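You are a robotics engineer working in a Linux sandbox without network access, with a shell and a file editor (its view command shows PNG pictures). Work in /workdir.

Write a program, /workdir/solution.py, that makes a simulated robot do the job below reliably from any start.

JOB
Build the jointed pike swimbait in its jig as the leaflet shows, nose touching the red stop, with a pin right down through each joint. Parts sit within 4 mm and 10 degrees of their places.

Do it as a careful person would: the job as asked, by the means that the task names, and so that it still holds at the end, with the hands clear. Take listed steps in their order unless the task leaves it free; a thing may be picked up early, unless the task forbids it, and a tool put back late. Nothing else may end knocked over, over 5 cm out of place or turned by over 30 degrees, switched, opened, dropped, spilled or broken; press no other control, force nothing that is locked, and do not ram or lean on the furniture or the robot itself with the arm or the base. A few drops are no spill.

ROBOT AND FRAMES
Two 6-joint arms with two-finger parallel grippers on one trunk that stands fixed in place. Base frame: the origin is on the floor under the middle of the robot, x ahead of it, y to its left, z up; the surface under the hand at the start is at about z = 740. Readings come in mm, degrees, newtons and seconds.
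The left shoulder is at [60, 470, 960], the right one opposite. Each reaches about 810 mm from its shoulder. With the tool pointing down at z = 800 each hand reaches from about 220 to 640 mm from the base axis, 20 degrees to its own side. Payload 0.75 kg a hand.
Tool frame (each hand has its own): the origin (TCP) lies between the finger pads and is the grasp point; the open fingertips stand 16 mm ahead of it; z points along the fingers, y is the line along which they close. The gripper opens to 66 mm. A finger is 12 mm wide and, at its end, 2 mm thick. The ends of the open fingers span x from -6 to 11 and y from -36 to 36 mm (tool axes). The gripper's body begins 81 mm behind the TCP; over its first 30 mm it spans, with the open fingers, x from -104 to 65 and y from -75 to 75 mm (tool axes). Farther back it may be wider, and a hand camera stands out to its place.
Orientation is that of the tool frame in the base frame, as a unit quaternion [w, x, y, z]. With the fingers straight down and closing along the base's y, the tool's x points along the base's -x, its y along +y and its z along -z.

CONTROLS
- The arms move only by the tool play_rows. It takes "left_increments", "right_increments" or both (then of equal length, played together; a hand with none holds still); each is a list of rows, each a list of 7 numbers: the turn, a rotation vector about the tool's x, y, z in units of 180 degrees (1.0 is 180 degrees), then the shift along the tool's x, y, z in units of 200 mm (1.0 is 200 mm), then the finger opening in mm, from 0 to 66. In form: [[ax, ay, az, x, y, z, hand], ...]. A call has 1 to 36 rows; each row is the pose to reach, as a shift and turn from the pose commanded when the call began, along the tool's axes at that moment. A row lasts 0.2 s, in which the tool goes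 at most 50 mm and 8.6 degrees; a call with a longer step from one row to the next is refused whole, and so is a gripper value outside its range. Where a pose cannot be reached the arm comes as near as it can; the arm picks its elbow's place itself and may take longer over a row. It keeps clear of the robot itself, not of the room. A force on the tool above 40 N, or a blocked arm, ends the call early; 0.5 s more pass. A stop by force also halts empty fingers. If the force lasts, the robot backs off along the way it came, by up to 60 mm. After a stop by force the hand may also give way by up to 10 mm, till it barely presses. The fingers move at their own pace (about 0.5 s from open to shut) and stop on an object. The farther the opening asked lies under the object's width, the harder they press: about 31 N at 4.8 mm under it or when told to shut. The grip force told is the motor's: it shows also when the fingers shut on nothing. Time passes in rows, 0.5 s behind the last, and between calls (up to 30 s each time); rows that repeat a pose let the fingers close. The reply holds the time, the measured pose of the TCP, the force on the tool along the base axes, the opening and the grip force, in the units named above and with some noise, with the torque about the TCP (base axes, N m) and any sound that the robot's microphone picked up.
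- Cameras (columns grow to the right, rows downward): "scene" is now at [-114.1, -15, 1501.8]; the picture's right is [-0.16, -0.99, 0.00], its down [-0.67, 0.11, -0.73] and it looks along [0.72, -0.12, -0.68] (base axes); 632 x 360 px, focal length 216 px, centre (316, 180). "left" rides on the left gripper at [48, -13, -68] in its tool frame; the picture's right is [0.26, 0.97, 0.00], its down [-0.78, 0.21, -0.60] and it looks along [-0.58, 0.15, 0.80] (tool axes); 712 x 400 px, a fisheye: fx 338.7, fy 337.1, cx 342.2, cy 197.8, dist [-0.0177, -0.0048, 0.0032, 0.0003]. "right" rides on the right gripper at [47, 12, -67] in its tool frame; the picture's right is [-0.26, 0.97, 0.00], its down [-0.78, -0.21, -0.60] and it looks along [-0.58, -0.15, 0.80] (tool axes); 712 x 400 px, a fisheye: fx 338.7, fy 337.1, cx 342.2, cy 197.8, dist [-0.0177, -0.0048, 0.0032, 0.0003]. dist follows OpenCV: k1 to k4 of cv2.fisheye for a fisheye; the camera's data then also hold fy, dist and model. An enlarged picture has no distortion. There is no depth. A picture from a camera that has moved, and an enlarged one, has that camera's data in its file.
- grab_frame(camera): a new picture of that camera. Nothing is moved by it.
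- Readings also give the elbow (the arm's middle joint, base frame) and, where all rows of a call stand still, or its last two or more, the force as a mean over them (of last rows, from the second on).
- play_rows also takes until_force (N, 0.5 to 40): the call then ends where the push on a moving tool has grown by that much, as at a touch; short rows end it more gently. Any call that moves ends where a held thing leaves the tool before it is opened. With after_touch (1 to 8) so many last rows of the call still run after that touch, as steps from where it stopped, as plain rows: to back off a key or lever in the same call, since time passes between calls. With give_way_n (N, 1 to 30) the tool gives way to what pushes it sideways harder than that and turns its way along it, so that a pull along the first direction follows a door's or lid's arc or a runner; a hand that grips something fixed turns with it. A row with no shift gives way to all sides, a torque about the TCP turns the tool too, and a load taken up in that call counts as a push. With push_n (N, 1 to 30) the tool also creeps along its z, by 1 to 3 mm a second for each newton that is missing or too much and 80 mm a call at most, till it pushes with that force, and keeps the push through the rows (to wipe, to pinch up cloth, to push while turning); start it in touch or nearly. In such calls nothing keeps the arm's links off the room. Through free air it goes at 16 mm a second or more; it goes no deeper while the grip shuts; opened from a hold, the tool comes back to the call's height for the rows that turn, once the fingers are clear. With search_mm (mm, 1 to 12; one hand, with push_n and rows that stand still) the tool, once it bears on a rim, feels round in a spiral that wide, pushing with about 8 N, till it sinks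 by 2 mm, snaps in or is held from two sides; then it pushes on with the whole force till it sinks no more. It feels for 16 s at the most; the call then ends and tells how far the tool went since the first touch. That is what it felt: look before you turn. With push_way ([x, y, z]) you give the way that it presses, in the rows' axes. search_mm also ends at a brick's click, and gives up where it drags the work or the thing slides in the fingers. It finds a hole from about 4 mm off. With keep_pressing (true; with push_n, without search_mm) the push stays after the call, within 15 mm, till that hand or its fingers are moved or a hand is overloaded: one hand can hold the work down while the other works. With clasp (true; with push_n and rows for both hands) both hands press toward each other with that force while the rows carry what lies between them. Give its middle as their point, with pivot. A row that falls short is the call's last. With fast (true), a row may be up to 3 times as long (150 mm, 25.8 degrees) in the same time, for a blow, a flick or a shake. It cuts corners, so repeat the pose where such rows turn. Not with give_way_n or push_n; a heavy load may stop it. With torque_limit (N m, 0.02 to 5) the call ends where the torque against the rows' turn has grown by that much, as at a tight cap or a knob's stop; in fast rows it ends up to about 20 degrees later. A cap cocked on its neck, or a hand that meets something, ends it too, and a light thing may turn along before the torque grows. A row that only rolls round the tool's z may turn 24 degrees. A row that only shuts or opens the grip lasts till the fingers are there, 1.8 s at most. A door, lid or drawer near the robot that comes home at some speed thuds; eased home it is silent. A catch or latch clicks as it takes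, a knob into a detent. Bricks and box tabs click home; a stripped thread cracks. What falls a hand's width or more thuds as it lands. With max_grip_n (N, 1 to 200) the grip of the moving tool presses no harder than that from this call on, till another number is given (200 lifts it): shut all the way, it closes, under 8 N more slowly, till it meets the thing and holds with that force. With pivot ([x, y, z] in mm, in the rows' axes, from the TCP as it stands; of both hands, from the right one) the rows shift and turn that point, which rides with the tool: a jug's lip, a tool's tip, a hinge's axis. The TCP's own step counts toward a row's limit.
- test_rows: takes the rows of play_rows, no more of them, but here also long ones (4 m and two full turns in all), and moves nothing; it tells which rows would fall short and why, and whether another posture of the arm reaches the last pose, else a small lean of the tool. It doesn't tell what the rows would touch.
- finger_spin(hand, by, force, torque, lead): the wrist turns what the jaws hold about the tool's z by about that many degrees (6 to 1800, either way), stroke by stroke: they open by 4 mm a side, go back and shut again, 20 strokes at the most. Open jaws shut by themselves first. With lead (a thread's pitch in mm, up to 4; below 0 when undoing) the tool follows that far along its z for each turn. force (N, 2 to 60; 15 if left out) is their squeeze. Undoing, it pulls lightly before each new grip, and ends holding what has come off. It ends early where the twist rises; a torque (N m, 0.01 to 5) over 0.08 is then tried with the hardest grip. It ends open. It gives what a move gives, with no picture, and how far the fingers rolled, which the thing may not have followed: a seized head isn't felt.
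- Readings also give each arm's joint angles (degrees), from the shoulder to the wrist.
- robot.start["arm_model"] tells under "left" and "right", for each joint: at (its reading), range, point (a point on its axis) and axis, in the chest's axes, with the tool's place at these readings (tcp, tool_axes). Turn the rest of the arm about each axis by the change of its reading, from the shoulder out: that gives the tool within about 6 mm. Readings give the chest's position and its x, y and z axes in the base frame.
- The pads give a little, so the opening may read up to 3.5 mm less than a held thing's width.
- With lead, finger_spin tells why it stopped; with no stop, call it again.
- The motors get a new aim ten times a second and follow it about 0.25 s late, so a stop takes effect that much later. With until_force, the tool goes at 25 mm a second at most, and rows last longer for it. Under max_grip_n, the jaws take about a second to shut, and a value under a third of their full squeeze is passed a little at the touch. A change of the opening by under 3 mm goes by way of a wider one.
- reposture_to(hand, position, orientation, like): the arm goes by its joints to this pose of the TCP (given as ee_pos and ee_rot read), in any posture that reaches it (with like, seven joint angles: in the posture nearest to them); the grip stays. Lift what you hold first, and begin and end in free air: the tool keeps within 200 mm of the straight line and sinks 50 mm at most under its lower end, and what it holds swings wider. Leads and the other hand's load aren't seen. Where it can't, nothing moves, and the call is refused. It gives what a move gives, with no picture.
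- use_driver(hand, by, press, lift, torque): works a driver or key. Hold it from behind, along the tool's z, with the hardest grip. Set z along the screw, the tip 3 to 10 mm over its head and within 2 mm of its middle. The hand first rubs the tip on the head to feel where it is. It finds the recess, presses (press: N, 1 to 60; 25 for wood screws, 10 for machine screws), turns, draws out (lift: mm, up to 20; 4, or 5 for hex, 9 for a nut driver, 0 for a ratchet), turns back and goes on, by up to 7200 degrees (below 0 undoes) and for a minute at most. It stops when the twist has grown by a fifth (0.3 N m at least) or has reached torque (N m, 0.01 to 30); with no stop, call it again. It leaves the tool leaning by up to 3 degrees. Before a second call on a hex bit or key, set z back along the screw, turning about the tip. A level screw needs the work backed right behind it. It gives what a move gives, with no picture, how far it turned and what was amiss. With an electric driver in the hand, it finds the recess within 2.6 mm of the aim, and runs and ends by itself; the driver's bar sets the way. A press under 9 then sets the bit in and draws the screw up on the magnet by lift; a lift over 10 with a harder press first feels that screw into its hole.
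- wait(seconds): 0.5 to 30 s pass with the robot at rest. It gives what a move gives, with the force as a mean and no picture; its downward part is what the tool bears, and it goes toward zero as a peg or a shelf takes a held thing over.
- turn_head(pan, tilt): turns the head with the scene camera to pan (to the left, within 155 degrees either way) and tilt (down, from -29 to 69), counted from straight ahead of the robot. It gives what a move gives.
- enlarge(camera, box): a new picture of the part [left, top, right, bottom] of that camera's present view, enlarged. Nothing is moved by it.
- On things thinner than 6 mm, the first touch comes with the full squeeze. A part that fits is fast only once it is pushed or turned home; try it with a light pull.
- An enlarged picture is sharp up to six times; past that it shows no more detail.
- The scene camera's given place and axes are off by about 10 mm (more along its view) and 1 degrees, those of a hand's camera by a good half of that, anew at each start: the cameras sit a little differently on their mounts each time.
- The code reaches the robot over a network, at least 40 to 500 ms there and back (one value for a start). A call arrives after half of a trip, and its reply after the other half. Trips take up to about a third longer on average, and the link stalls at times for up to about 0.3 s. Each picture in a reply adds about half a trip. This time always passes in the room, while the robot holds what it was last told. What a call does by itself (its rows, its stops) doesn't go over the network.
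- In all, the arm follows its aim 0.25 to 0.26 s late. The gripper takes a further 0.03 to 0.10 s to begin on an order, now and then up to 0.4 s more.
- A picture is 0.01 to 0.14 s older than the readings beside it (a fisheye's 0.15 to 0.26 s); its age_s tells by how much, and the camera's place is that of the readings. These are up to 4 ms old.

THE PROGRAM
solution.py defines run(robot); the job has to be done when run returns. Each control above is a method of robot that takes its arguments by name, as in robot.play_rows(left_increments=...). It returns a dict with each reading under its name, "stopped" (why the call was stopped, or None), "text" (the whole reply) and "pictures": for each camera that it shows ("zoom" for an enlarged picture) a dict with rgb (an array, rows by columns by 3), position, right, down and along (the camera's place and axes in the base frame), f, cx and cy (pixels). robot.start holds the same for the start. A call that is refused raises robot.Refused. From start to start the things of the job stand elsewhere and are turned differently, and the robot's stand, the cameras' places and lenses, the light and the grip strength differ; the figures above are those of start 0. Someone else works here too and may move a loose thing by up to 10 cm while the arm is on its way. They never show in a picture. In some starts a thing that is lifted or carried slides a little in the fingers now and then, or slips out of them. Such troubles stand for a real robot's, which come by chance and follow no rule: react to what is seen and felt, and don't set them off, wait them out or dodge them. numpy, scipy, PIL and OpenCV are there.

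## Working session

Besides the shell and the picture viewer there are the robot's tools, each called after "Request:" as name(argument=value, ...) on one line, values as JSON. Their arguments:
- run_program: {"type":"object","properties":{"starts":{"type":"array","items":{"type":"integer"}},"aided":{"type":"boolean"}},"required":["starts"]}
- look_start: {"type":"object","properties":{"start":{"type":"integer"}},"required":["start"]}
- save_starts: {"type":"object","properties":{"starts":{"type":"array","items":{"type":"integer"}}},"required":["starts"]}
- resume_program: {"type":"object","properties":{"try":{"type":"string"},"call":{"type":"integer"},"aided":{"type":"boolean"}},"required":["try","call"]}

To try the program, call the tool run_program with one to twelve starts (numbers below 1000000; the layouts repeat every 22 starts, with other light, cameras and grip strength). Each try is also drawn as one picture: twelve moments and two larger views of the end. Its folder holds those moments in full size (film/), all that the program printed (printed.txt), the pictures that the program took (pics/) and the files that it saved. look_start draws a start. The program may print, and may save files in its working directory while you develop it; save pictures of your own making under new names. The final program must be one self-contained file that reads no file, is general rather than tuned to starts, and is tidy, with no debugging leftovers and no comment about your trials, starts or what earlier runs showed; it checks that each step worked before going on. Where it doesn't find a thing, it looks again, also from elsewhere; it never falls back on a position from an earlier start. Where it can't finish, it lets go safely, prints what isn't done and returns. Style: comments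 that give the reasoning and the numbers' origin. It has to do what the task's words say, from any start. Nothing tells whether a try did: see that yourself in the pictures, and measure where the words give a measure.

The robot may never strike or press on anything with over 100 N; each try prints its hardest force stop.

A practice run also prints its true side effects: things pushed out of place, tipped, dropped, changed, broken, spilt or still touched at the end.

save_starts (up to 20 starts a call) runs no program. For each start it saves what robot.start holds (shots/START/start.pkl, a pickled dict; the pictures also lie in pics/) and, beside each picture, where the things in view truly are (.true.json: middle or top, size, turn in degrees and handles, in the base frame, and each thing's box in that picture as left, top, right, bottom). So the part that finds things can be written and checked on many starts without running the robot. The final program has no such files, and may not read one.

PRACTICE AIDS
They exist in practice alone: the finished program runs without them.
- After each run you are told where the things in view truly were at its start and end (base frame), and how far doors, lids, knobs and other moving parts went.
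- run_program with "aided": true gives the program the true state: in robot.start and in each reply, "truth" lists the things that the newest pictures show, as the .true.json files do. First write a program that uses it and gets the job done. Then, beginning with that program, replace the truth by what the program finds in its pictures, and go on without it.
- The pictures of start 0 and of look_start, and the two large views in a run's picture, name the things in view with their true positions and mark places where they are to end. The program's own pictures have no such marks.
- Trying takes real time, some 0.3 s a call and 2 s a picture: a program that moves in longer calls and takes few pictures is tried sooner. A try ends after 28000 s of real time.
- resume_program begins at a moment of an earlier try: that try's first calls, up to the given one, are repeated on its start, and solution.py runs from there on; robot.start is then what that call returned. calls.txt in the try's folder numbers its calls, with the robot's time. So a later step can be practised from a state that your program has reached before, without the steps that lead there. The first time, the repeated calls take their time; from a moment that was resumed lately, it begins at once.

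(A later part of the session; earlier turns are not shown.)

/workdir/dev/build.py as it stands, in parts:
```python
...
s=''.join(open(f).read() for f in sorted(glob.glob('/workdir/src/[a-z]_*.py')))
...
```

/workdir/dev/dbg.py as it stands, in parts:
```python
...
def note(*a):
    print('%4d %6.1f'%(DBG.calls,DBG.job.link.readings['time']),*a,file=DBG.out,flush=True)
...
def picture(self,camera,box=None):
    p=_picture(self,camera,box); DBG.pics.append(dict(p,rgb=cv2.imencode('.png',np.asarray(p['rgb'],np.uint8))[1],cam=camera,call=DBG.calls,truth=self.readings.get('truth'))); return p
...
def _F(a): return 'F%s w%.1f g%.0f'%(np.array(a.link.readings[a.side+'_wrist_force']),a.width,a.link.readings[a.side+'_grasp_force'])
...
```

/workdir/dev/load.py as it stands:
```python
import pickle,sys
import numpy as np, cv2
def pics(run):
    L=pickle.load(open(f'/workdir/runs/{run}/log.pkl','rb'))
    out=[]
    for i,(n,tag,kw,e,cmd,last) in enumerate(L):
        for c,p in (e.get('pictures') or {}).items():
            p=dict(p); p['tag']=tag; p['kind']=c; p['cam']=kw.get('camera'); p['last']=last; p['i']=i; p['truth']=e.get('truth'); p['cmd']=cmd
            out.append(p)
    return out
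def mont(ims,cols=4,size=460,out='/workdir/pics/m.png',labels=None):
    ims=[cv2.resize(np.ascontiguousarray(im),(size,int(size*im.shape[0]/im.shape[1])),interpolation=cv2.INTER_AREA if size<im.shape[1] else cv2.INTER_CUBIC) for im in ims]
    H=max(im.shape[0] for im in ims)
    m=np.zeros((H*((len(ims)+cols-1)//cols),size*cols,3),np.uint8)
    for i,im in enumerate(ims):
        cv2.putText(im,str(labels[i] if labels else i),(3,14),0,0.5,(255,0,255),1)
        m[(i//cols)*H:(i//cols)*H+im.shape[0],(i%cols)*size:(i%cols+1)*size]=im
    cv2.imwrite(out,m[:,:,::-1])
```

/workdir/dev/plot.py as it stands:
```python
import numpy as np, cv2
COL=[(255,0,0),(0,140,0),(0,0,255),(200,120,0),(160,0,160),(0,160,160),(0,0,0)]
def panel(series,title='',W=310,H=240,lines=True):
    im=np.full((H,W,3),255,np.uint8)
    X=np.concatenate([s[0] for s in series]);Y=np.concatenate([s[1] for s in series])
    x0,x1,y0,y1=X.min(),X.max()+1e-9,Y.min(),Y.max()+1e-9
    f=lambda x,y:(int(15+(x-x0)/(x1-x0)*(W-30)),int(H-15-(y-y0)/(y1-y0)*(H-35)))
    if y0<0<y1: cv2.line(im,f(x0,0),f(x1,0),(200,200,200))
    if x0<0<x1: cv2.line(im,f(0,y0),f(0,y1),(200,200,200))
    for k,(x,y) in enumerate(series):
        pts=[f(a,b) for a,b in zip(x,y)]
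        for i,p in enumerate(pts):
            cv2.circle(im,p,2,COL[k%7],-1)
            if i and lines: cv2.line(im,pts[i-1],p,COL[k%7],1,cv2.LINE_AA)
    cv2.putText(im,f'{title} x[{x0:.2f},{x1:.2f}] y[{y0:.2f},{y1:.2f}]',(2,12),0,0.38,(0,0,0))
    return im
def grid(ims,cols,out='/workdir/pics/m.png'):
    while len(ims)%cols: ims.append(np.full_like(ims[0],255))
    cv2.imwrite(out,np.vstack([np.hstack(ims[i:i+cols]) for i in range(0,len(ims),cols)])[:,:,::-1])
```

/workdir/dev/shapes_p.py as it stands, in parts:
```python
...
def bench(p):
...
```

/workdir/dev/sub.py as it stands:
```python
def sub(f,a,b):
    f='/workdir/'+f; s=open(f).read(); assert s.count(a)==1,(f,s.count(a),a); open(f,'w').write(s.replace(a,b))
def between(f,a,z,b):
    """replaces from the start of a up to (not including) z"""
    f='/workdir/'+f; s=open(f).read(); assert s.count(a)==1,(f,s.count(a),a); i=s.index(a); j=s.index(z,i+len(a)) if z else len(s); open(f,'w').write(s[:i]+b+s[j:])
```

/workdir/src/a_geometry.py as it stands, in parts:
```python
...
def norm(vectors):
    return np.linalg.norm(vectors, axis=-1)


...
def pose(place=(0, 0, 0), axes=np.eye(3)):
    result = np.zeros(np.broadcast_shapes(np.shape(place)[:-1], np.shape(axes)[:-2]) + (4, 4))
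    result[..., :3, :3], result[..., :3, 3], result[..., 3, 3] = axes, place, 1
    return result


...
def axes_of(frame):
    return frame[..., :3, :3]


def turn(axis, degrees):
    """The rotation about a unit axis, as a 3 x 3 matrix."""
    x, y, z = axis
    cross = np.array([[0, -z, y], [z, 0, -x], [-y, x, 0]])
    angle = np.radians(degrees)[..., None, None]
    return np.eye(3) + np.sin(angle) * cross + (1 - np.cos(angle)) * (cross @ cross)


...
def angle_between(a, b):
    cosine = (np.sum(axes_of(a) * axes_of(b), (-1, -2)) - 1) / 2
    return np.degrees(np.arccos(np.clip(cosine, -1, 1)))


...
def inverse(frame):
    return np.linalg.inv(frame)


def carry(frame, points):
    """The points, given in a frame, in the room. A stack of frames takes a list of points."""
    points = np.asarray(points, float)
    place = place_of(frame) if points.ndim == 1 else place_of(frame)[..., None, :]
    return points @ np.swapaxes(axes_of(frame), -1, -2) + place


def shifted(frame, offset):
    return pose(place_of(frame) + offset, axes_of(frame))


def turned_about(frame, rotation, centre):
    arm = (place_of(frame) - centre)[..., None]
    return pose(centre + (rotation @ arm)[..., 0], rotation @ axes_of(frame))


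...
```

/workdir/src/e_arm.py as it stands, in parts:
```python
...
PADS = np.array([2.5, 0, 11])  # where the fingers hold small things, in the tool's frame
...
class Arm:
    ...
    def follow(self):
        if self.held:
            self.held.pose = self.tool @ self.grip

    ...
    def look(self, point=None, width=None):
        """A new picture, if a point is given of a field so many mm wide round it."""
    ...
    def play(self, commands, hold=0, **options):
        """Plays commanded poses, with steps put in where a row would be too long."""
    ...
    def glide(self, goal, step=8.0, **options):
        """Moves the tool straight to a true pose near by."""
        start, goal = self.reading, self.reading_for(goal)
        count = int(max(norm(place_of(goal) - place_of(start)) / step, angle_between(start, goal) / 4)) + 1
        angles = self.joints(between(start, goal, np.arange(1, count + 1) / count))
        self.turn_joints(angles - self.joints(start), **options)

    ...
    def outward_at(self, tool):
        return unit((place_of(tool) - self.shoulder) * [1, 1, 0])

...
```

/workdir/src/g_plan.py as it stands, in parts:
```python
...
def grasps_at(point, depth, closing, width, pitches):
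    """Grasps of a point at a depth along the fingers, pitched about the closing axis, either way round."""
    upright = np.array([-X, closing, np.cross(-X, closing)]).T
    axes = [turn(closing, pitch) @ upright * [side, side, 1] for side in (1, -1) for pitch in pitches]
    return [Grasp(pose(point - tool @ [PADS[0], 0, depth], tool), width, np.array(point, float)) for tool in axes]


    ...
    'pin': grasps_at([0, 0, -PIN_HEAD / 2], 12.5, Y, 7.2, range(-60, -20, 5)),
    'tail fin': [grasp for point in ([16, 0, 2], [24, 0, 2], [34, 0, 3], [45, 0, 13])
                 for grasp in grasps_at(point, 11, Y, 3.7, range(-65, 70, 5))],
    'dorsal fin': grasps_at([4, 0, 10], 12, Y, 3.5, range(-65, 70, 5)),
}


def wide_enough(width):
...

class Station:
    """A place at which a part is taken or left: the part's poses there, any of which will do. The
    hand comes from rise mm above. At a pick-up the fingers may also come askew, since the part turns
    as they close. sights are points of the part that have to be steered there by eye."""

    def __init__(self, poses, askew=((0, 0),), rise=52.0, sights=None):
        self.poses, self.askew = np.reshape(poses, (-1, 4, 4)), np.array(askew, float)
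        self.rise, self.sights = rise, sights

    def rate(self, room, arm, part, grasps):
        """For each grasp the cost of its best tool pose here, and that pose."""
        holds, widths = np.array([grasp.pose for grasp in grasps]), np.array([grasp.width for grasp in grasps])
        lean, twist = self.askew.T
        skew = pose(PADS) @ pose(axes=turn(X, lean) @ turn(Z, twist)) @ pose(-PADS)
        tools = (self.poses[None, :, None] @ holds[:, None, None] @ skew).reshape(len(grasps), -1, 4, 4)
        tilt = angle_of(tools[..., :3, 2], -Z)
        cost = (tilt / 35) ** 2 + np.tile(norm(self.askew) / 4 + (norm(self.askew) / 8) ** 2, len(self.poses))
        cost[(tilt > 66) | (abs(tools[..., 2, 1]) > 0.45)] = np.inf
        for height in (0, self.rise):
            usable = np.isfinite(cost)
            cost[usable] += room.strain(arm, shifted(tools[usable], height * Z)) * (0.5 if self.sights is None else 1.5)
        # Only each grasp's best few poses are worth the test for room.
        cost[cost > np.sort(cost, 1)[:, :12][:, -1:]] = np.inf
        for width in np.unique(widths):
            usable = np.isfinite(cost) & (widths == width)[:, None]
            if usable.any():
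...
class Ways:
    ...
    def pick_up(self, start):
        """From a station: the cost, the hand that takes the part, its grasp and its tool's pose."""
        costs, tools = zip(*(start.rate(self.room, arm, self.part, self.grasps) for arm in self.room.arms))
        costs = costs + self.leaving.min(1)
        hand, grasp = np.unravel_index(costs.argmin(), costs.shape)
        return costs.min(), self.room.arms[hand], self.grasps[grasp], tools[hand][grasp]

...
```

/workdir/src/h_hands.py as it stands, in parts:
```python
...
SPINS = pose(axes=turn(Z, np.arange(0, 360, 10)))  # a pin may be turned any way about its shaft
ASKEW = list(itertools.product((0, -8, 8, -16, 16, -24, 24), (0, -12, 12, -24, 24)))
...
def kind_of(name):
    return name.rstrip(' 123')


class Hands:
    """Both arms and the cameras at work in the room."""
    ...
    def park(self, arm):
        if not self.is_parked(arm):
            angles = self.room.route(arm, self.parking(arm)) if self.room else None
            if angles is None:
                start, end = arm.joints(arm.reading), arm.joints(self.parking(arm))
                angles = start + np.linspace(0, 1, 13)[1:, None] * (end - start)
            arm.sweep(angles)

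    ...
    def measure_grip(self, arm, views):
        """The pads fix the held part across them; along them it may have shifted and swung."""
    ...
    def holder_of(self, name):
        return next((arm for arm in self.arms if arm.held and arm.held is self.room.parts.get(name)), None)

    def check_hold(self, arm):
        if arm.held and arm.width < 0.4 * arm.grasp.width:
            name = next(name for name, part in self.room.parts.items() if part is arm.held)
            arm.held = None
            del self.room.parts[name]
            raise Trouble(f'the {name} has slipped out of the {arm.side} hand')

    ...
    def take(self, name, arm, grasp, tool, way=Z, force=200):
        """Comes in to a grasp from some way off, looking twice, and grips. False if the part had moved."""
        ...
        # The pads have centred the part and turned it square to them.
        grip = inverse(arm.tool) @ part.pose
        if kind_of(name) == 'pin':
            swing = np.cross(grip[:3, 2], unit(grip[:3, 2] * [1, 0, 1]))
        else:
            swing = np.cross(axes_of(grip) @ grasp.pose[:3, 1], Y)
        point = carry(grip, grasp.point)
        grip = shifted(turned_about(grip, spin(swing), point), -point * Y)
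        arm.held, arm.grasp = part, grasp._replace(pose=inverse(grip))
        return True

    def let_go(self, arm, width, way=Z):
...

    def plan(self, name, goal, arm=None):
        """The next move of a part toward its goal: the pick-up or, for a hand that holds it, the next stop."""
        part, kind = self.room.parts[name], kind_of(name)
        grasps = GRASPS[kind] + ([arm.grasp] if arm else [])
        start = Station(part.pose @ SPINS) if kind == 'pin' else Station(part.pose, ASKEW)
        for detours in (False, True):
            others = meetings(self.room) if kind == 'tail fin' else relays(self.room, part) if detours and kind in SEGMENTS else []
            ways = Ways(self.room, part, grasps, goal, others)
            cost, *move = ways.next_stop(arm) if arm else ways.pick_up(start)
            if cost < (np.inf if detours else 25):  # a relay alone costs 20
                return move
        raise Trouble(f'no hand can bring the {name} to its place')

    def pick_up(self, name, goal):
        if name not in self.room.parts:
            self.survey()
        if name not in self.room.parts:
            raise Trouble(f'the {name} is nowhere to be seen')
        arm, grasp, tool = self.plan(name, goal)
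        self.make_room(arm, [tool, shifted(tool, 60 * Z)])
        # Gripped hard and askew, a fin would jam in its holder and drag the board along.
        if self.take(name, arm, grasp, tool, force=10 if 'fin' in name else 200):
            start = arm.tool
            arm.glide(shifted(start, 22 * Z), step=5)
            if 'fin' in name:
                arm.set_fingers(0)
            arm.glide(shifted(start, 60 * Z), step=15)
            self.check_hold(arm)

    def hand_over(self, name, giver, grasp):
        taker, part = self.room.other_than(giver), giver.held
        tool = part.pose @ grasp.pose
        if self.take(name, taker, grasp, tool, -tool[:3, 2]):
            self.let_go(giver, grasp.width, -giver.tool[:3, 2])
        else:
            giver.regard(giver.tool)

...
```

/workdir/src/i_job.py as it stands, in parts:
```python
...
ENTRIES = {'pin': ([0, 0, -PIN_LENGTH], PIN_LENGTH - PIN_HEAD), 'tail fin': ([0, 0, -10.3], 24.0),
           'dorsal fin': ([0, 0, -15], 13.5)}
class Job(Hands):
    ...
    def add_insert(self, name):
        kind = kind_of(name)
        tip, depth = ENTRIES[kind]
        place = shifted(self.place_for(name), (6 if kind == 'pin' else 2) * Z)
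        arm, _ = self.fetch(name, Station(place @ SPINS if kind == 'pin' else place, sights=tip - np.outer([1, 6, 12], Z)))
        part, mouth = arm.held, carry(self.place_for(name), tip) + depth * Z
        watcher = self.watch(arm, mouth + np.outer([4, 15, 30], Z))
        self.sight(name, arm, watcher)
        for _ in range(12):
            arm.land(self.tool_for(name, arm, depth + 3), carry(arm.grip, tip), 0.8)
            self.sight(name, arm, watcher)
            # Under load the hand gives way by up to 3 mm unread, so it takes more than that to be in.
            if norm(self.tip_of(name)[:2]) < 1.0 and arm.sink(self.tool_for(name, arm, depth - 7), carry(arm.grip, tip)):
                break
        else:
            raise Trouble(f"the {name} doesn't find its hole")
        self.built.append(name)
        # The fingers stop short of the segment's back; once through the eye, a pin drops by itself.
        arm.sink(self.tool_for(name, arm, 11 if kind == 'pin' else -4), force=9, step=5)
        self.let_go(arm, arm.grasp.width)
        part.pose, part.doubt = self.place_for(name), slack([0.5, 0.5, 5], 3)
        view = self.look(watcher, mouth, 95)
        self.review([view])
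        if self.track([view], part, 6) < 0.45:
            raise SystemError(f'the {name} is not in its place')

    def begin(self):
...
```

```bash
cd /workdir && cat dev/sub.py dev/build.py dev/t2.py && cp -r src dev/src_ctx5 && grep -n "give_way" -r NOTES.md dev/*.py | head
```

```text
def sub(f,a,b):
    f='/workdir/'+f; s=open(f).read(); assert s.count(a)==1,(f,s.count(a),a); open(f,'w').write(s.replace(a,b))
def between(f,a,z,b):
    """replaces from the start of a up to (not including) z"""
    f='/workdir/'+f; s=open(f).read(); assert s.count(a)==1,(f,s.count(a),a); i=s.index(a); j=s.index(z,i+len(a)) if z else len(s); open(f,'w').write(s[:i]+b+s[j:])
import glob,sys
s=''.join(open(f).read() for f in sorted(glob.glob('/workdir/src/[a-z]_*.py')))
for extra in sys.argv[1:]:
    s+='\n\n'+(open('/workdir/dev/'+extra).read() if extra.endswith('.py') else extra+'\n')
open('/workdir/solution.py','w').write(s)
compile(s,'solution.py','exec')
print(len(s.splitlines()),'lines')
exec(open('/workdir/dev/base.py').read())
PLACE={'head':0,'chest':61.7,'belly':111.9,'tail':157.1}
def world(s):
    job=Job(FakeRobot(s))
    sh={4:50,14:50,8:-50}.get(s,0); b=Thing(BENCH,pose([485,175.5+sh,CHANNEL_Z],turn(Z,-90))); room=job.room=Room(b,job.arms)
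    th={}
    for c in ['scene','left','right']:
        for t in json.load(open(f'/workdir/shots/{s}/pics/000_{c}.true.json'))['things']: th[t['name']]=t
    for k,t in th.items():
        if k.startswith('pike'):
            n=k.split()[1]; ax=turn(Z,t['yaw'])@(turn(X,90) if t['tilt']>60 else np.eye(3))
            room.parts[n]=Thing(SHAPES[n],pose(np.array(t['centre'])-ax@SHAPES[n].centre,ax))
    for n,h in HOLDERS.items(): room.parts[n]=Thing(SHAPES[kind_of(n)],b.pose@pose(h))
    return job
def d(arm,tool): q=arm.joints(tool); return '%s t%.0f%s f%.0f e%.0f'%(arm.side[0],angle_of(tool[:3,2],-Z),'^' if tool[2,0]>0 else 'v',arm.freedom(q),q[2])
if __name__=='__main__':
  for s in map(int,sys.argv[1:]):
    job=world(s); room=job.room; B=room.bench.pose; print('start',s)
    for name in STEPS:
        t0=time.time(); kind=kind_of(name); part=room.parts[name]; o=name+':'; final=job.place_for(name)
        if kind in SEGMENTS: goal=Station(final@pose([7 if name=='head' else 20,0,0]))
        else:
            pl=shifted(final,(6 if kind=='pin' else 2)*Z); goal=Station(pl@SPINS if kind=='pin' else pl,sights=ENTRIES[kind][0]-np.outer([1,6,12],Z))
        arm=None
        try:
          for n in range(6):
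            if arm is None:
                arm,g,tool=job.plan(name,goal); arm.grasp=g; o+=' take[%s %s sk%.0f]'%(d(arm,tool),g.point.astype(int),angle_of((part.pose@g.pose)[:3,1],tool[:3,1]) if kind!='pin' else 0)
            st,tool,g=job.plan(name,goal,arm); o+=' to[%s]'%d(arm,tool)
            if st is goal: break
            part.pose=st.poses[0]
            if st.rise==0: arm=room.other_than(arm); arm.grasp=g; o+=' hand[%s %s at %s]'%(d(arm,part.pose@g.pose),g.point.astype(int),place_of(part.pose).round())
            else: arm=None
        except Trouble as e: o+=' FAIL'
        part.pose=final; job.built.append(name)
        if kind not in SEGMENTS or 'FAIL' in o or n: print('  ',o,'%.0fs'%(time.time()-t0),flush=True)
```

```bash
cd /workdir && cat dev/show.py dev/base.py && python3 dev/show.py 025_start0 2 700 83 84 99 100
```

```text
"""python3 dev/show.py RUN cols size idx[r] ... (r = raw, no overlay)"""
exec(open('/workdir/dev/base.py').read())
def load(run):
    P=pickle.load(open(f'/workdir/runs/{run}/pics.pkl','rb'))
    for p in P: p['rgb']=cv2.imdecode(p['rgb'],1)
    return P
def restore(p):
    v=View(p)
    if 'pose' not in p: return v,{}
    v.pose=p['pose']; v.doubt=p['doubt']; v.riders=[(s,at) for s,at in zip(FINGERS.values(),p['riders'])]
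    T={'bench':Thing(BENCH,p['bench'])}; T.update({k:Thing(SHAPES[kind_of(k)],x) for k,x in p['parts'].items()})
    return v,T
if __name__=='__main__' and len(sys.argv)>4:
    P=load(sys.argv[1]); ims=[]
    for a in sys.argv[4:]:
        v,T=restore(P[int(a.rstrip('r'))])
        ims.append(v.rgb if a.endswith('r') or not T else overlay(v,[*T.values(),*(Thing(s,v.pose@at) for s,at in v.riders)]))
    mont(ims,int(sys.argv[2]),int(sys.argv[3]),labels=sys.argv[4:])
import sys, pickle, json, time, os, glob
sys.path.insert(0, '/workdir/dev')
from load import pics, mont
for f in sorted(glob.glob('/workdir/src/[a-z]_*.py')):
    exec(compile(open(f).read(), f, 'exec'))
import plot
np.set_printoptions(precision=2, suppress=True, linewidth=200)
class FakeRobot:
    def __init__(self, s=0): self.start = pickle.load(open(f'/workdir/shots/{s}/start.pkl', 'rb'))
def overlay(view, things, obstacles=(), crop=None, scale=1, margin=25):
    pts = [view.pixels(view.outline(t, [*things, *obstacles])[0]) for t in things]
    im = view.rgb
    lo = np.zeros(2, int)
    if crop:
        a = np.vstack(pts if crop is True else pts[:crop])
        if len(a) > 3:
            c = (a.min(0)+a.max(0))/2; r = (a.max(0)-a.min(0)).max()/2+margin
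            lo = (c-r).astype(int); n = int(2*r)
            im = cv2.warpAffine(im, np.c_[np.eye(2), -lo], (n, n)); scale = 712/n
    im = cv2.resize(im, None, fx=scale, fy=scale, interpolation=cv2.INTER_CUBIC)
    for k, p in enumerate(pts):
        for u, v in (p-lo+0.5)*scale-0.5:
            cv2.circle(im, (int(u*8), int(v*8)), 10, [(255, 0, 255), (0, 255, 255), (255, 255, 0), (255, 0, 0), (0, 255, 0), (255,128,0)][k % 6], -1, cv2.LINE_AA, 3)
    return im
```

View /workdir/pics/m.png

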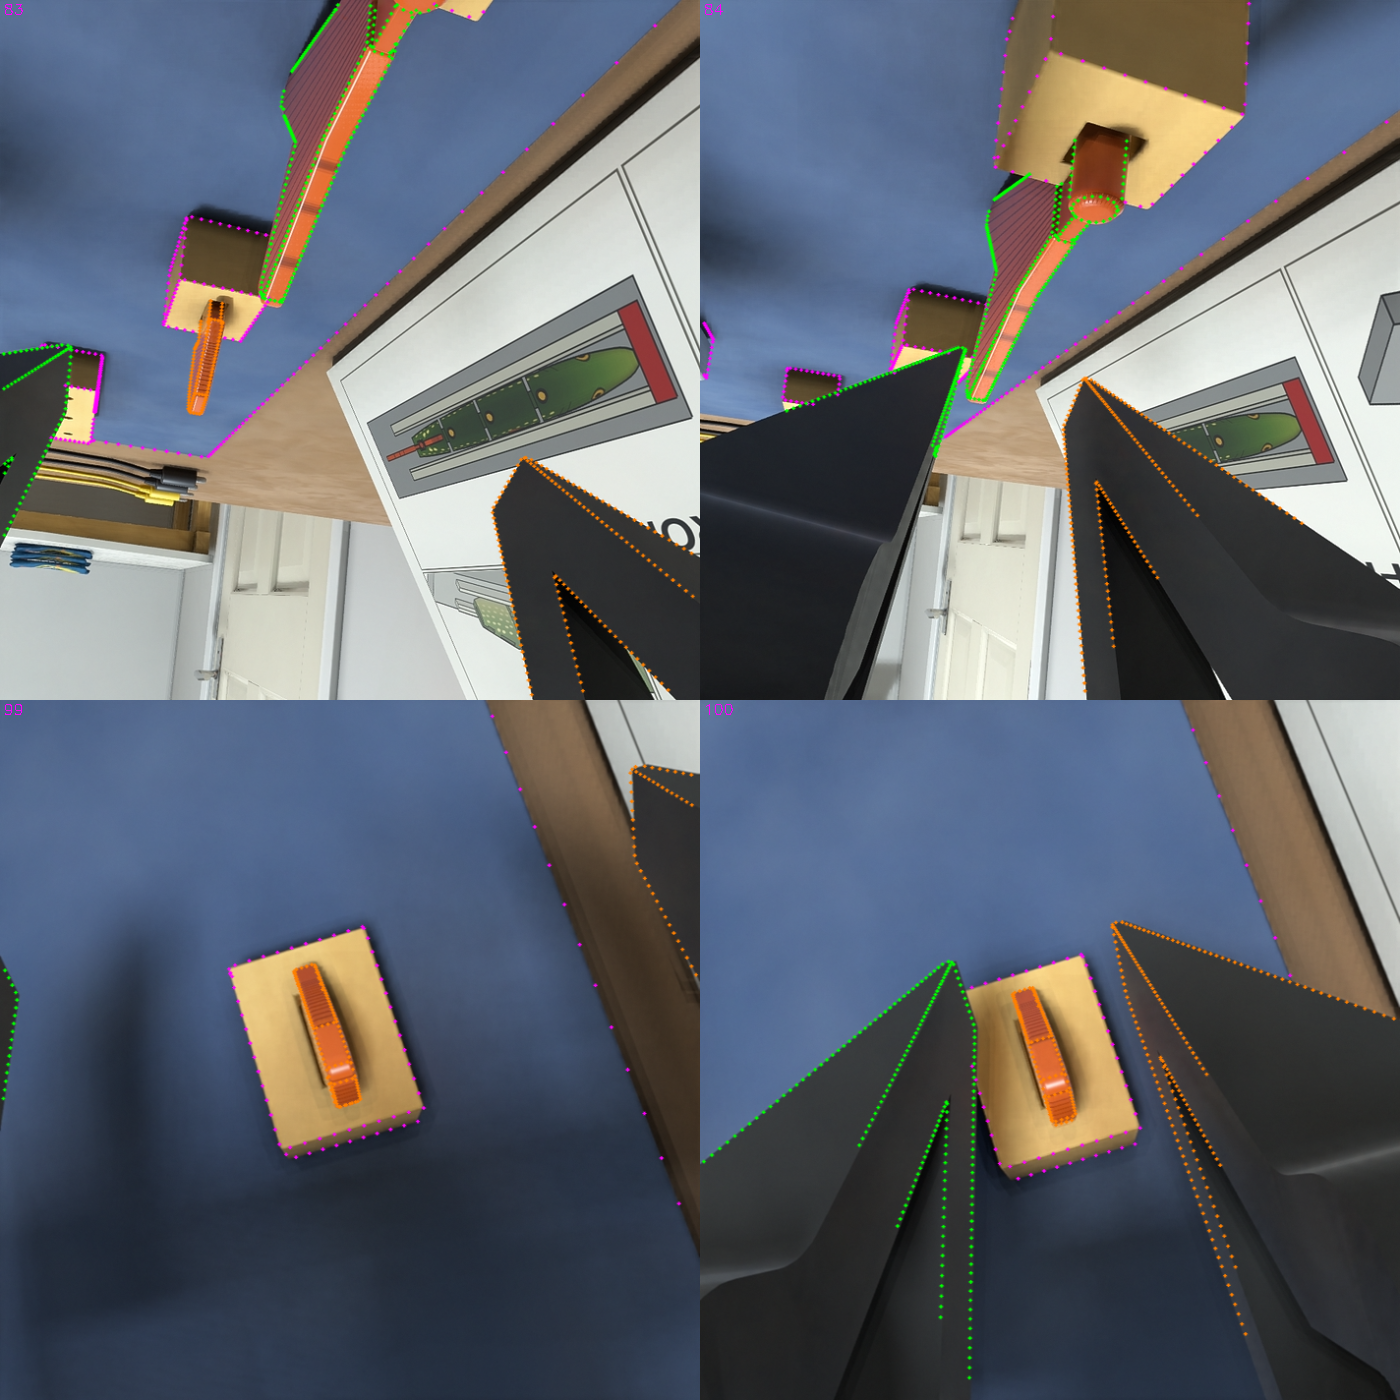

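```bash
cd /workdir && cat > /tmp/e.py <<'EOF'
exec(open('/workdir/dev/sub.py').read())
sub('src/g_plan.py',"""    'tail fin': [grasp for point in ([16, 0, 2], [24, 0, 2], [34, 0, 3], [45, 0, 13])
                 for grasp in grasps_at(point, 11, Y, 3.7, range(-65, 70, 5))],
""","""    'tail fin': [grasp for point in ([16, 0, 2], [24, 0, 2], [34, 0, 3], [45, 0, 13])
                 for grasp in grasps_at(point, 11, Y, 3.7, range(-65, 70, 5))]
    # The bead is round, so the fingers may turn about it till they come near the neck.
    + [grasp._replace(pose=pose(axes=turn(Z, yaw)) @ grasp.pose) for yaw in (-16, -8, 0, 8, 16)
       for grasp in grasps_at([-0.5, 0, 7], 12.5, Y, 6.5, range(-50, -20, 5))],
""")
between('src/g_plan.py','class Station:','    def rate(','''class Station:
    """A place at which a part is taken or left: the part's poses there, any of which will do at its fee.
    The hand comes from rise mm above. At a pick-up the fingers may also come askew, since the part turns
    as they close. sights are points of the part that have to be steered there by eye. A part that
    slides along its z axis in a socket locks if it is held far from that axis; lever mm cost 1."""

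    def __init__(self, poses, fees=0.0, askew=((0, 0),), rise=52.0, sights=None, lever=np.inf):
        self.poses, self.askew = np.reshape(poses, (-1, 4, 4)), np.array(askew, float)
        self.fees, self.rise, self.sights, self.lever = fees * np.ones(len(self.poses)), rise, sights, lever

''')
sub('src/g_plan.py',"""        cost = (tilt / 35) ** 2 + np.tile(norm(self.askew) / 4 + (norm(self.askew) / 8) ** 2, len(self.poses))
""","""        cost = (tilt / 35) ** 2 + np.add.outer(self.fees, norm(self.askew) / 4 + (norm(self.askew) / 8) ** 2).ravel()
        cost += np.array([[(norm(grasp.point[:2]) / self.lever) ** 2] for grasp in grasps])
""")
sub('src/h_hands.py',"""        start = Station(part.pose @ SPINS) if kind == 'pin' else Station(part.pose, ASKEW)
""","""        start = self.station_of(name)
""")
sub('src/h_hands.py',"""    def plan(self, name, goal, arm=None):""",'''    def station_of(self, name):
        """How a part can be taken where it is."""
        part = self.room.parts[name]
        if kind_of(name) == 'pin':
            return Station(part.pose @ SPINS)
        if name == 'tail fin':
            return Station(part.pose, lever=3)
        if name == 'dorsal fin':
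            # Its holder is at the edge of the reach. The slot lets it lean by about 10 degrees, and more as it rises.
            leans = np.arange(-16, 17, 2)
            return Station(part.pose @ turned_about(np.eye(4), turn(X, leans), -10.6 * Z), (leans / 6) ** 2)
        return Station(part.pose, askew=ASKEW)

    def plan(self, name, goal, arm=None):''')
between('src/h_hands.py',"        # Gripped hard and askew","    def hand_over(",'''        if self.take(name, arm, grasp, tool):
            if 'fin' in name:
                self.draw_out(name, arm)
            arm.glide(shifted(arm.tool, 50 * Z), step=12)
            self.check_hold(arm)

    def draw_out(self, name, arm):
        arm.glide(shifted(arm.tool, 16 * arm.held.pose[:3, 2]), step=2, give_way_n=2)

''')
sub('src/h_hands.py',"""        arm.held, arm.grasp = part, grasp._replace(pose=inverse(grip))
""","""        arm.held, arm.grasp = part, grasp._replace(pose=inverse(grip))
        arm.follow()
""")
sub('src/i_job.py',"sights=tip - np.outer([1, 6, 12], Z)))","sights=tip - np.outer([1, 6, 12], Z), lever=15))")
sub('dev/t2.py',"sights=ENTRIES[kind][0]-np.outer([1,6,12],Z))","sights=ENTRIES[kind][0]-np.outer([1,6,12],Z),lever=15)")
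EOF
python3 /tmp/e.py && python3 dev/t2.py 0 4 8
```

```text
start 0
   pin 1: take[r t50v f25 e89 [ 0  0 -3] sk0] to[r t50v f12 e53] 0s
   pin 2: take[r t40^ f27 e86 [ 0  0 -3] sk0] to[r t40^ f18 e61] 0s
   pin 3: take[r t35^ f29 e87 [ 0  0 -3] sk0] to[r t35^ f23 e69] 0s
   tail fin: take[l t35v f11 e52 [0 0 7] sk0] to[l t35v f32 e71] hand[r t30^ f32 e71 [24  0  2] at [460.  20. 878.]] to[r t30^ f22 e71] 8s
   dorsal fin: take[r t47v f5 e44 [ 4  0 10] sk14] to[r t45v f22 e71] 0s
start 4
   pin 1: take[l t55v f2 e43 [ 0  0 -3] sk0] to[l t55v f34 e103] 0s
   pin 2: take[r t50v f24 e85 [ 0  0 -3] sk0] to[r t50v f12 e53] 0s
   pin 3: take[r t40v f26 e83 [ 0  0 -3] sk0] to[r t40v f18 e61] 0s
   tail fin: take[l t30^ f15 e59 [0 0 7] sk0] to[l t30^ f34 e74] hand[r t40^ f30 e72 [24  0  2] at [460.  20. 878.]] to[r t40^ f18 e66] 8s
   dorsal fin: take[l t47v f4 e44 [ 4  0 10] sk14] to[l t45v f25 e76] 0s
start 8
   pin 1: take[r t45v f28 e90 [ 0  0 -3] sk0] to[r t45v f19 e65] 0s
   pin 2: take[r t35v f29 e86 [ 0  0 -3] sk0] to[r t35v f23 e69] 0s
   tail: take[l t30^ f11 e52 [27  0 22] sk0] to[l t30^ f20 e74] take[r t10^ f26 e80 [27  0 22] sk0] to[r t10^ f19 e59] 9s
   pin 3: take[r t25v f31 e88 [ 0  0 -3] sk0] to[r t25v f26 e71] 0s
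   tail fin: take[l t45^ f8 e51 [0 0 7] sk0] to[l t45^ f33 e79] hand[r t30^ f32 e71 [24  0  2] at [460.  20. 878.]] to[r t30^ f27 e81] 7s
   dorsal fin: take[r t41v f8 e47 [ 4  0 10] sk8] to[r t40v f27 e78] 0s
```

```bash
cd /workdir && cat > dev/y1.py <<'EOF'
def _work(s):
    s.begin(); B=s.room.bench.pose
    V=int(abs(s.link.robot.start['left_ee_pos'][0])*10)%2
    def draw_out(self,name,arm):
        start=arm.tool; up=arm.held.pose[:3,2]; out=arm.outward_at(start)
        def st(tag):
            d=carry(arm.tool,PADS)-carry(start,PADS); note('PULL',V,name,tag,'moved up %.1f out %.1f side %.1f'%(d@Z,d@out,d@np.cross(Z,out)),'bench',d@axes_of(B),'rot %.1f'%angle_between(arm.tool,start),_F(arm))
        if V==0:
            arm.glide(shifted(start,16*up),step=2,give_way_n=2); st('give'); note(arm.link.readings['text'][:900].replace('\n',' | '))
            arm.play([arm.command]); st('again')
        else:
            for k in range(6):
                h=(carry(arm.tool,PADS)-carry(start,PADS))@Z
                if h>12: break
                arm.glide(shifted(start,(h+5)*up+1.0*out),step=2.5); st('step')
    Hands.draw_out=draw_out
    for name,spot in (('tail fin',[204,0,22]),('dorsal fin',[185,0,43])):
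        goal=Station(B@pose(spot),lever=15)
        try:
            s.pick_up(name,goal); arm=s.holder_of(name); note('AFTER',name,_F(arm))
            if arm:
                s.measure_grip(arm,[s.look(arm,arm.held.centre,110)]); s.park(arm)
        except Trouble: break
    s.link.picture('scene')
Job.work=_work
EOF
python3 dev/build.py dbg.py y1.py && python3 dev/mock.py 0 && tail -22 /tmp/mock/0/log.txt | cut -c1-170
```

```text
2014 lines
start 0 built 0 calls 47 sim 84 cpu 3
  34   68.4    align pic 9 reach 60 score 0.82 moved [ 0.  0.  0.  0. -0.  0.]
  34   68.4 track dorsal fin pics [9] 0.90 [197.5 115.    7. ] r[0. 0. 0.] moved [0. 0. 0. 0. 0. 0.]
  35   69.9    glide r miss [-0.1  0.5 -0.1] F[-0.3  0.2  0. ] w19.5 g0 
  35   69.9 settle r True 1 miss [-0.1  0.5 -0.1] F[-0.3  0.2  0. ] w19.5 g0
  36   69.9    align pic 10 reach 60 score 0.82 moved [0. 0. 0. 0. 0. 0.]
  36   69.9 track dorsal fin pics [10] 0.90 [197.5 115.    7. ] r[0. 0. 0.] moved [0. 0. 0. 0. 0. 0.]
  37   71.2    glide r miss [ 0.4 -0.5 -0.6] F[-0.3  0.2  0. ] w19.5 g0 
  37   71.2 settle r True 1 miss [ 0.4 -0.5 -0.6] F[-0.3  0.2  0. ] w19.5 g0
  39   73.4 sink r True 2 miss [ 0.5 -0.9 -0.7] F[-0.3  0.2  0. ] w19.5 g0
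  40   74.5 fingers r F[-0.3  0.2  0. ] w2.8 g0
  41   75.6    glide r miss [0.4 0.9 0.7] F[-0.3  0.2  0. ] w2.8 g0  held [197.3 111.9  11.3] r[13.7  0.   0. ]
  41   75.6 PULL 1 dorsal fin step moved up 5.5 out 0.5 side -0.1 bench [-0.2  0.5  5.5] rot 0.0 F[-0.3  0.2  0. ] w2.8 g0
  42   76.9    glide r miss [-0.7 -0.4 -0.5] F[-0.3  0.2  0. ] w2.8 g0  held [196.2 109.3  15.6] r[13.7  0.   0. ]
  42   76.9 PULL 1 dorsal fin step moved up 9.7 out -0.8 side 2.4 bench [-1.3 -2.2  9.7] rot 0.0 F[-0.3  0.2  0. ] w2.8 g0
  43   78.0    glide r miss [ 0.1 -0.3  0.6] F[-0.3  0.2  0. ] w2.8 g0  held [197.  108.4  20.7] r[13.7  0.   0.1]
  43   78.0 PULL 1 dorsal fin step moved up 14.9 out -2.0 side 2.3 bench [-0.5 -3.1 14.9] rot 0.0 F[-0.3  0.2  0. ] w2.8 g0
  44   79.7    glide r miss [ 0.2  0.4 -0. ] F[-0.3  0.2  0. ] w2.8 g0  held [197.2 108.8  70.7] r[13.8  0.   0. ]
  44   79.7 AFTER dorsal fin F[-0.3  0.2  0. ] w2.8 g0
  45   79.7    align pic 11 reach 60 score 0.82 moved [ 0.  0.  0. -0.  0. -0.]
  45   79.7 grip dorsal fin pics [11] 0.90 moved (tool axes) [ 0.  0.  0.  0. -0.  0.]
  47   84.0 === CHECKPOINT end
  47   84.0 real 3 s, 13 pictures
```

Request:
run_program(starts=[0,1,2,3,5,6,7,9], aided=true)

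```text
start 0: the program ran to its end; ended at 110 s after 57 calls; force stops 0; side effects: pk tail is still touched; pk fin is still touched; picture: runs/026_start0/film.png
truly, at the start (base frame, mm): pike head middle [379.0, 300.0, 761.0], turned -109.0 degrees; pike chest segment middle [467.0, 223.0, 773.0], turned -5.0 degrees; pike belly segment middle [389.0, 1.0, 762.0], turned -178.0 degrees; pike tail segment middle [585.0, 369.0, 772.0], turned 75.0 degrees; hinge pin middle [559.0, -139.0, 772.0], turned -90.0 degrees; hinge pin middle [559.0, -209.0, 772.0], turned -90.0 degrees; tail fin middle [600.0, 72.0, 774.0], turned -90.0 degrees; dorsal fin middle [600.0, -22.0, 779.0], turned -90.0 degrees; swimbait jig middle [485.0, 47.0, 771.0], turned -90.0 degrees; swimbait board middle [530.0, 50.0, 756.0], turned -90.0 degrees; black lead middle [521.0, -415.0, 742.0]
truly, at the end (base frame, mm): pike head middle [379.0, 300.0, 761.0], turned -109.0 degrees; pike chest segment middle [467.0, 223.0, 773.0], turned -5.0 degrees; pike belly segment middle [389.0, 1.0, 762.0], turned -178.0 degrees; pike tail segment middle [585.0, 369.0, 772.0], turned 75.0 degrees; hinge pin middle [559.0, -139.0, 772.0], turned -90.0 degrees; hinge pin middle [559.0, -174.0, 772.0], turned -90.0 degrees; hinge pin middle [559.0, -209.0, 772.0], turned -90.0 degrees; tail fin middle [316.0, 555.0, 962.0], turned 161.0 degrees; dorsal fin middle [333.0, -526.0, 980.0], turned -178.0 degrees; yellow lead middle [520.0, -500.0, 742.0]; yellow lead middle [520.0, 515.0, 742.0]; black lead middle [521.0, 600.0, 742.0]; black lead middle [521.0, -415.0, 742.0]; yellow plug middle [648.0, 535.0, 747.0], turned -90.0 degrees; yellow plug middle [648.0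, 495.0, 747.0], turned -90.0 degrees

start 1: the program ran to its end; ended at 113 s after 67 calls; force stops 0; side effects: pk tail is still touched; pk fin is still touched; picture: runs/026_start1/film.png
truly, at the start (base frame, mm): pike head middle [455.0, 333.0, 772.0], turned -76.0 degrees; pike chest segment middle [609.0, 330.0, 773.0], turned -9.0 degrees; pike belly segment middle [442.0, -223.0, 773.0], turned 150.0 degrees; pike tail segment middle [519.0, 341.0, 772.0], turned -115.0 degrees; tail fin middle [600.0, 72.0, 774.0], turned -90.0 degrees; swimbait jig middle [485.0, 47.0, 771.0], turned -90.0 degrees; swimbait board middle [530.0, 50.0, 756.0], turned -90.0 degrees; black lead middle [521.0, -415.0, 742.0]; yellow lead middle [520.0, -500.0, 742.0]; black plug middle [646.0, -395.0, 747.0], turned -90.0 degrees; black plug middle [646.0, -435.0, 747.0], turned -90.0 degrees
truly, at the end (base frame, mm): pike head middle [455.0, 333.0, 772.0], turned -77.0 degrees; pike chest segment middle [609.0, 330.0, 773.0], turned -9.0 degrees; pike belly segment middle [441.0, -223.0, 773.0], turned 150.0 degrees; pike tail segment middle [519.0, 341.0, 772.0], turned -115.0 degrees; hinge pin middle [559.0, -139.0, 772.0], turned -90.0 degrees; hinge pin middle [559.0, -174.0, 772.0], turned -90.0 degrees; hinge pin middle [559.0, -209.0, 772.0], turned -90.0 degrees; tail fin middle [299.0, 540.0, 962.0], turned 159.0 degrees; dorsal fin middle [305.0, -546.0, 978.0], turned -178.0 degrees; yellow lead middle [520.0, 515.0, 742.0]; yellow lead middle [520.0, -500.0, 742.0]; black lead middle [521.0, 600.0, 742.0]; black lead middle [521.0, -415.0, 742.0]; yellow plug middle [648.0, 535.0, 747.0], turned -90.0 degrees; yellow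 plug middle [648.0, 495.0, 747.0], turned -90.0 degrees; black plug middle [646.0, 580.0, 747.0], turned -90.0 degrees

start 2: the program ran to its end; ended at 109 s after 58 calls; force stops 0; side effects: pk tail is still touched; pk fin is still touched; picture: runs/026_start2/film.png
truly, at the start (base frame, mm): pike head middle [588.0, 174.0, 772.0], turned 177.0 degrees; pike chest segment middle [607.0, 276.0, 773.0], turned -134.0 degrees; pike belly segment middle [382.0, 155.0, 765.0], turned -25.0 degrees; pike tail segment middle [526.0, 433.0, 751.0], turned 34.0 degrees; hinge pin middle [559.0, -139.0, 772.0], turned -90.0 degrees; tail fin middle [600.0, 72.0, 774.0], turned -90.0 degrees; dorsal fin middle [600.0, -22.0, 779.0], turned -90.0 degrees; swimbait jig middle [485.0, 47.0, 771.0], turned -90.0 degrees; swimbait board middle [530.0, 50.0, 756.0], turned -90.0 degrees; black lead middle [521.0, -415.0, 742.0]; black plug middle [646.0, -395.0, 747.0], turned -90.0 degrees; yellow lead middle [520.0, -500.0, 742.0]
truly, at the end (base frame, mm): pike head middle [587.0, 174.0, 772.0], turned 177.0 degrees; pike chest segment middle [607.0, 276.0, 773.0], turned -134.0 degrees; pike belly segment middle [382.0, 155.0, 765.0], turned -26.0 degrees; pike tail segment middle [526.0, 433.0, 751.0], turned 34.0 degrees; hinge pin middle [558.0, -140.0, 772.0], turned -90.0 degrees; hinge pin middle [558.0, -175.0, 772.0], turned -90.0 degrees; hinge pin middle [558.0, -210.0, 772.0], turned -90.0 degrees; tail fin middle [304.0, 553.0, 963.0], turned 163.0 degrees; dorsal fin middle [334.0, -529.0, 980.0], turned 0.0 degrees; yellow lead middle [520.0, -500.0, 742.0]; yellow lead middle [520.0, 515.0, 742.0]; black lead middle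 [521.0, 600.0, 742.0]; black lead middle [521.0, -415.0, 742.0]; yellow plug middle [648.0, -520.0, 747.0], turned -90.0 degrees; yellow plug middle [648.0, 535.0, 747.0], turned -90.0 degrees; yellow plug middle [648.0, -480.0, 747.0], turned -90.0 degrees

start 3: the program ran to its end; ended at 140 s after 73 calls; force stops 0; side effects: pk tail is still touched; pk fin is still touched; picture: runs/026_start3/film.png
truly, at the start (base frame, mm): pike head middle [402.0, 339.0, 771.0], turned 150.0 degrees; pike chest segment middle [484.0, 357.0, 773.0], turned 95.0 degrees; pike belly segment middle [440.0, -220.0, 773.0], turned 14.0 degrees; pike tail segment middle [447.0, 267.0, 772.0], turned -49.0 degrees; hinge pin middle [559.0, -139.0, 772.0], turned -90.0 degrees; hinge pin middle [559.0, -174.0, 772.0], turned -90.0 degrees; hinge pin middle [559.0, -209.0, 772.0], turned -90.0 degrees; tail fin middle [600.0, 73.0, 774.0], turned -90.0 degrees; dorsal fin middle [600.0, -22.0, 779.0], turned -90.0 degrees; swimbait jig middle [485.0, 48.0, 771.0], turned -90.0 degrees; swimbait board middle [530.0, 50.0, 756.0], turned -90.0 degrees; black lead middle [521.0, -415.0, 742.0]; yellow lead middle [521.0, -500.0, 742.0]; black plug middle [646.0, -395.0, 747.0], turned -90.0 degrees
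truly, at the end (base frame, mm): pike head middle [401.0, 339.0, 771.0], turned 149.0 degrees; pike chest segment middle [483.0, 356.0, 773.0], turned 95.0 degrees; pike belly segment middle [438.0, -220.0, 773.0], turned 14.0 degrees; pike tail segment middle [447.0, 267.0, 772.0], turned -50.0 degrees; hinge pin middle [558.0, -140.0, 772.0], turned -90.0 degrees; hinge pin middle [557.0, -175.0, 772.0], turned -90.0 degrees; hinge pin middle [557.0, -210.0, 772.0], turned -90.0 degrees; tail fin middle [299.0, 537.0, 963.0], turned 163.0 degrees; dorsal fin middle [314.0, -543.0, 982.0], turned -1.0 degrees; yellow lead middle [520.0, 515.0, 742.0]; yellow lead middle [521.0, -500.0, 742.0]; black lead middle [520.0, 600.0, 742.0]; black lead middle [521.0, -415.0, 742.0]; yellow plug middle [648.0, -520.0, 747.0], turned -90.0 degrees

start 5: the program ran to its end; ended at 90 s after 46 calls; force stops 0; side effects: none; picture: runs/026_start5/film.png
truly, at the start (base frame, mm): pike head middle [530.0, 284.0, 772.0], turned -102.0 degrees; pike chest segment middle [575.0, 177.0, 773.0], turned -109.0 degrees; pike belly segment middle [625.0, -256.0, 773.0], turned -64.0 degrees; pike tail segment middle [476.0, 426.0, 761.0], turned -83.0 degrees; tail fin middle [600.0, 72.0, 774.0], turned -90.0 degrees; dorsal fin middle [600.0, -22.0, 779.0], turned -90.0 degrees; swimbait jig middle [485.0, 47.0, 771.0], turned -90.0 degrees; swimbait board middle [530.0, 50.0, 756.0], turned -90.0 degrees
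truly, at the end (base frame, mm): pike head middle [530.0, 284.0, 772.0], turned -102.0 degrees; pike chest segment middle [575.0, 177.0, 773.0], turned -109.0 degrees; pike belly segment middle [625.0, -256.0, 773.0], turned -64.0 degrees; pike tail segment middle [476.0, 426.0, 761.0], turned -83.0 degrees; tail fin middle [601.0, 72.0, 774.0], turned -90.0 degrees; dorsal fin middle [600.0, -22.0, 779.0], turned -90.0 degrees; swimbait board middle [530.0, 50.0, 756.0], turned -90.0 degrees; swimbait jig middle [485.0, 47.0, 771.0], turned -90.0 degrees; swimbait leaflet middle [778.0, 121.0, 873.0], turned -92.0 degrees; yellow lead middle [520.0, -500.0, 742.0]; black lead middle [521.0, -415.0, 742.0]; yellow plug middle [648.0, -520.0, 747.0], turned -90.0 degrees; yellow plug middle [648.0, -480.0, 747.0], turned -90.0 degrees; black plug middle [646.0, -435.0, 747.0], turned -90.0 degrees; black plug middle [646.0, -395.0, 747.0], turned -90.0 degrees; yellow lead middle [520.0, 515.0, 742.0]

start 6: the program ran to its end; ended at 94 s after 52 calls; force stops 0; side effects: pk tail is still touched; pk fin is still touched; picture: runs/026_start6/film.png
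truly, at the start (base frame, mm): pike head middle [369.0, 293.0, 752.0], turned 55.0 degrees; pike chest segment middle [556.0, 302.0, 773.0], turned -5.0 degrees; pike belly segment middle [550.0, -278.0, 773.0], turned -83.0 degrees; pike tail segment middle [395.0, 129.0, 761.0], turned 99.0 degrees; hinge pin middle [559.0, -174.0, 772.0], turned -90.0 degrees; hinge pin middle [559.0, -209.0, 772.0], turned -90.0 degrees; tail fin middle [600.0, 72.0, 774.0], turned -90.0 degrees; dorsal fin middle [600.0, -22.0, 779.0], turned -90.0 degrees; swimbait jig middle [485.0, 47.0, 771.0], turned -90.0 degrees; swimbait board middle [530.0, 50.0, 756.0], turned -90.0 degrees; black lead middle [521.0, -415.0, 742.0]; black plug middle [646.0, -395.0, 747.0], turned -90.0 degrees; yellow lead middle [520.0, -500.0, 742.0]; black plug middle [646.0, -435.0, 747.0], turned -90.0 degrees; yellow plug middle [648.0, -480.0, 747.0], turned -90.0 degrees
truly, at the end (base frame, mm): pike head middle [369.0, 293.0, 752.0], turned 55.0 degrees; pike chest segment middle [555.0, 300.0, 773.0], turned -5.0 degrees; pike belly segment middle [545.0, -279.0, 773.0], turned -83.0 degrees; pike tail segment middle [394.0, 129.0, 761.0], turned 97.0 degrees; hinge pin middle [554.0, -211.0, 772.0], turned -90.0 degrees; tail fin middle [306.0, 537.0, 963.0], turned 161.0 degrees; dorsal fin middle [607.0, -23.0, 870.0], turned -90.0 degrees; swimbait board middle [527.0, 49.0, 756.0], turned -90.0 degrees; swimbait jig middle [482.0, 46.0, 771.0], turned -90.0 degrees; swimbait leaflet middle [782.0, 104.0, 873.0], turned -85.0 degrees; yellow lead middle [520.0, 515.0, 742.0]; black lead middle [521.0, 600.0, 742.0]; yellow plug middle [648.0, 495.0, 747.0], turned -90.0 degrees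; black lead middle [521.0, -415.0, 742.0]

start 7: the program ran to its end; ended at 121 s after 68 calls; force stops 0; side effects: pk tail is still touched; pk fin is still touched; picture: runs/026_start7/film.png
truly, at the start (base frame, mm): pike head middle [446.0, 310.0, 772.0], turned 139.0 degrees; pike chest segment middle [624.0, 370.0, 773.0], turned -8.0 degrees; pike belly segment middle [629.0, -263.0, 773.0], turned -1.0 degrees; pike tail segment middle [382.0, 202.0, 763.0], turned 11.0 degrees; tail fin middle [600.0, 72.0, 774.0], turned -90.0 degrees; dorsal fin middle [600.0, -22.0, 779.0], turned -90.0 degrees; swimbait jig middle [485.0, 47.0, 771.0], turned -90.0 degrees; swimbait board middle [530.0, 50.0, 756.0], turned -90.0 degrees
truly, at the end (base frame, mm): pike head middle [447.0, 310.0, 772.0], turned 139.0 degrees; pike chest segment middle [624.0, 370.0, 773.0], turned -8.0 degrees; pike belly segment middle [629.0, -263.0, 773.0], turned -1.0 degrees; pike tail segment middle [383.0, 201.0, 762.0], turned 12.0 degrees; hinge pin middle [559.0, -139.0, 772.0], turned -90.0 degrees; hinge pin middle [559.0, -174.0, 772.0], turned -90.0 degrees; hinge pin middle [559.0, -209.0, 772.0], turned -90.0 degrees; tail fin middle [309.0, 550.0, 962.0], turned 161.0 degrees; dorsal fin middle [321.0, -533.0, 984.0], turned 179.0 degrees; yellow lead middle [520.0, 515.0, 742.0]; black lead middle [521.0, 600.0, 742.0]; yellow lead middle [520.0, -500.0, 742.0]; black lead middle [521.0, -415.0, 742.0]; yellow plug middle [648.0, 495.0, 747.0], turned -90.0 degrees

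start 9: the program ran to its end; ended at 109 s after 66 calls; force stops 0; side effects: pk tail is still touched; pk fin is still touched; picture: runs/026_start9/film.png
truly, at the start (base frame, mm): pike head middle [329.0, 71.0, 752.0], turned 127.0 degrees; pike chest segment middle [606.0, 225.0, 773.0], turned -43.0 degrees; pike belly segment middle [595.0, -254.0, 773.0], turned 10.0 degrees; pike tail segment middle [616.0, 305.0, 772.0], turned -118.0 degrees; hinge pin middle [559.0, -174.0, 772.0], turned -90.0 degrees; tail fin middle [600.0, 72.0, 774.0], turned -90.0 degrees; dorsal fin middle [600.0, -22.0, 779.0], turned -90.0 degrees; swimbait jig middle [485.0, 47.0, 771.0], turned -90.0 degrees; swimbait board middle [530.0, 50.0, 756.0], turned -90.0 degrees; black lead middle [521.0, -415.0, 742.0]; yellow lead middle [520.0, -500.0, 742.0]; black plug middle [646.0, -395.0, 747.0], turned -90.0 degrees; black plug middle [646.0, -435.0, 747.0], turned -90.0 degrees
truly, at the end (base frame, mm): pike head middle [329.0, 71.0, 752.0], turned 127.0 degrees; pike chest segment middle [606.0, 225.0, 773.0], turned -43.0 degrees; pike belly segment middle [594.0, -254.0, 773.0], turned 10.0 degrees; pike tail segment middle [615.0, 304.0, 772.0], turned -118.0 degrees; hinge pin middle [559.0, -139.0, 772.0], turned -90.0 degrees; hinge pin middle [559.0, -174.0, 772.0], turned -90.0 degrees; hinge pin middle [559.0, -209.0, 772.0], turned -90.0 degrees; tail fin middle [314.0, 542.0, 965.0], turned 161.0 degrees; dorsal fin middle [330.0, -542.0, 982.0], turned -1.0 degrees; yellow lead middle [520.0, 515.0, 742.0]; black lead middle [521.0, 600.0, 742.0]; yellow lead middle [520.0, -500.0, 742.0]; black lead middle [521.0, -415.0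, 742.0]; yellow plug middle [648.0, 535.0, 747.0], turned -90.0 degrees; yellow plug middle [648.0, 495.0, 747.0], turned -90.0 degrees; black plug middle [646.0, 620.0, 747.0], turned -90.0 degrees
```

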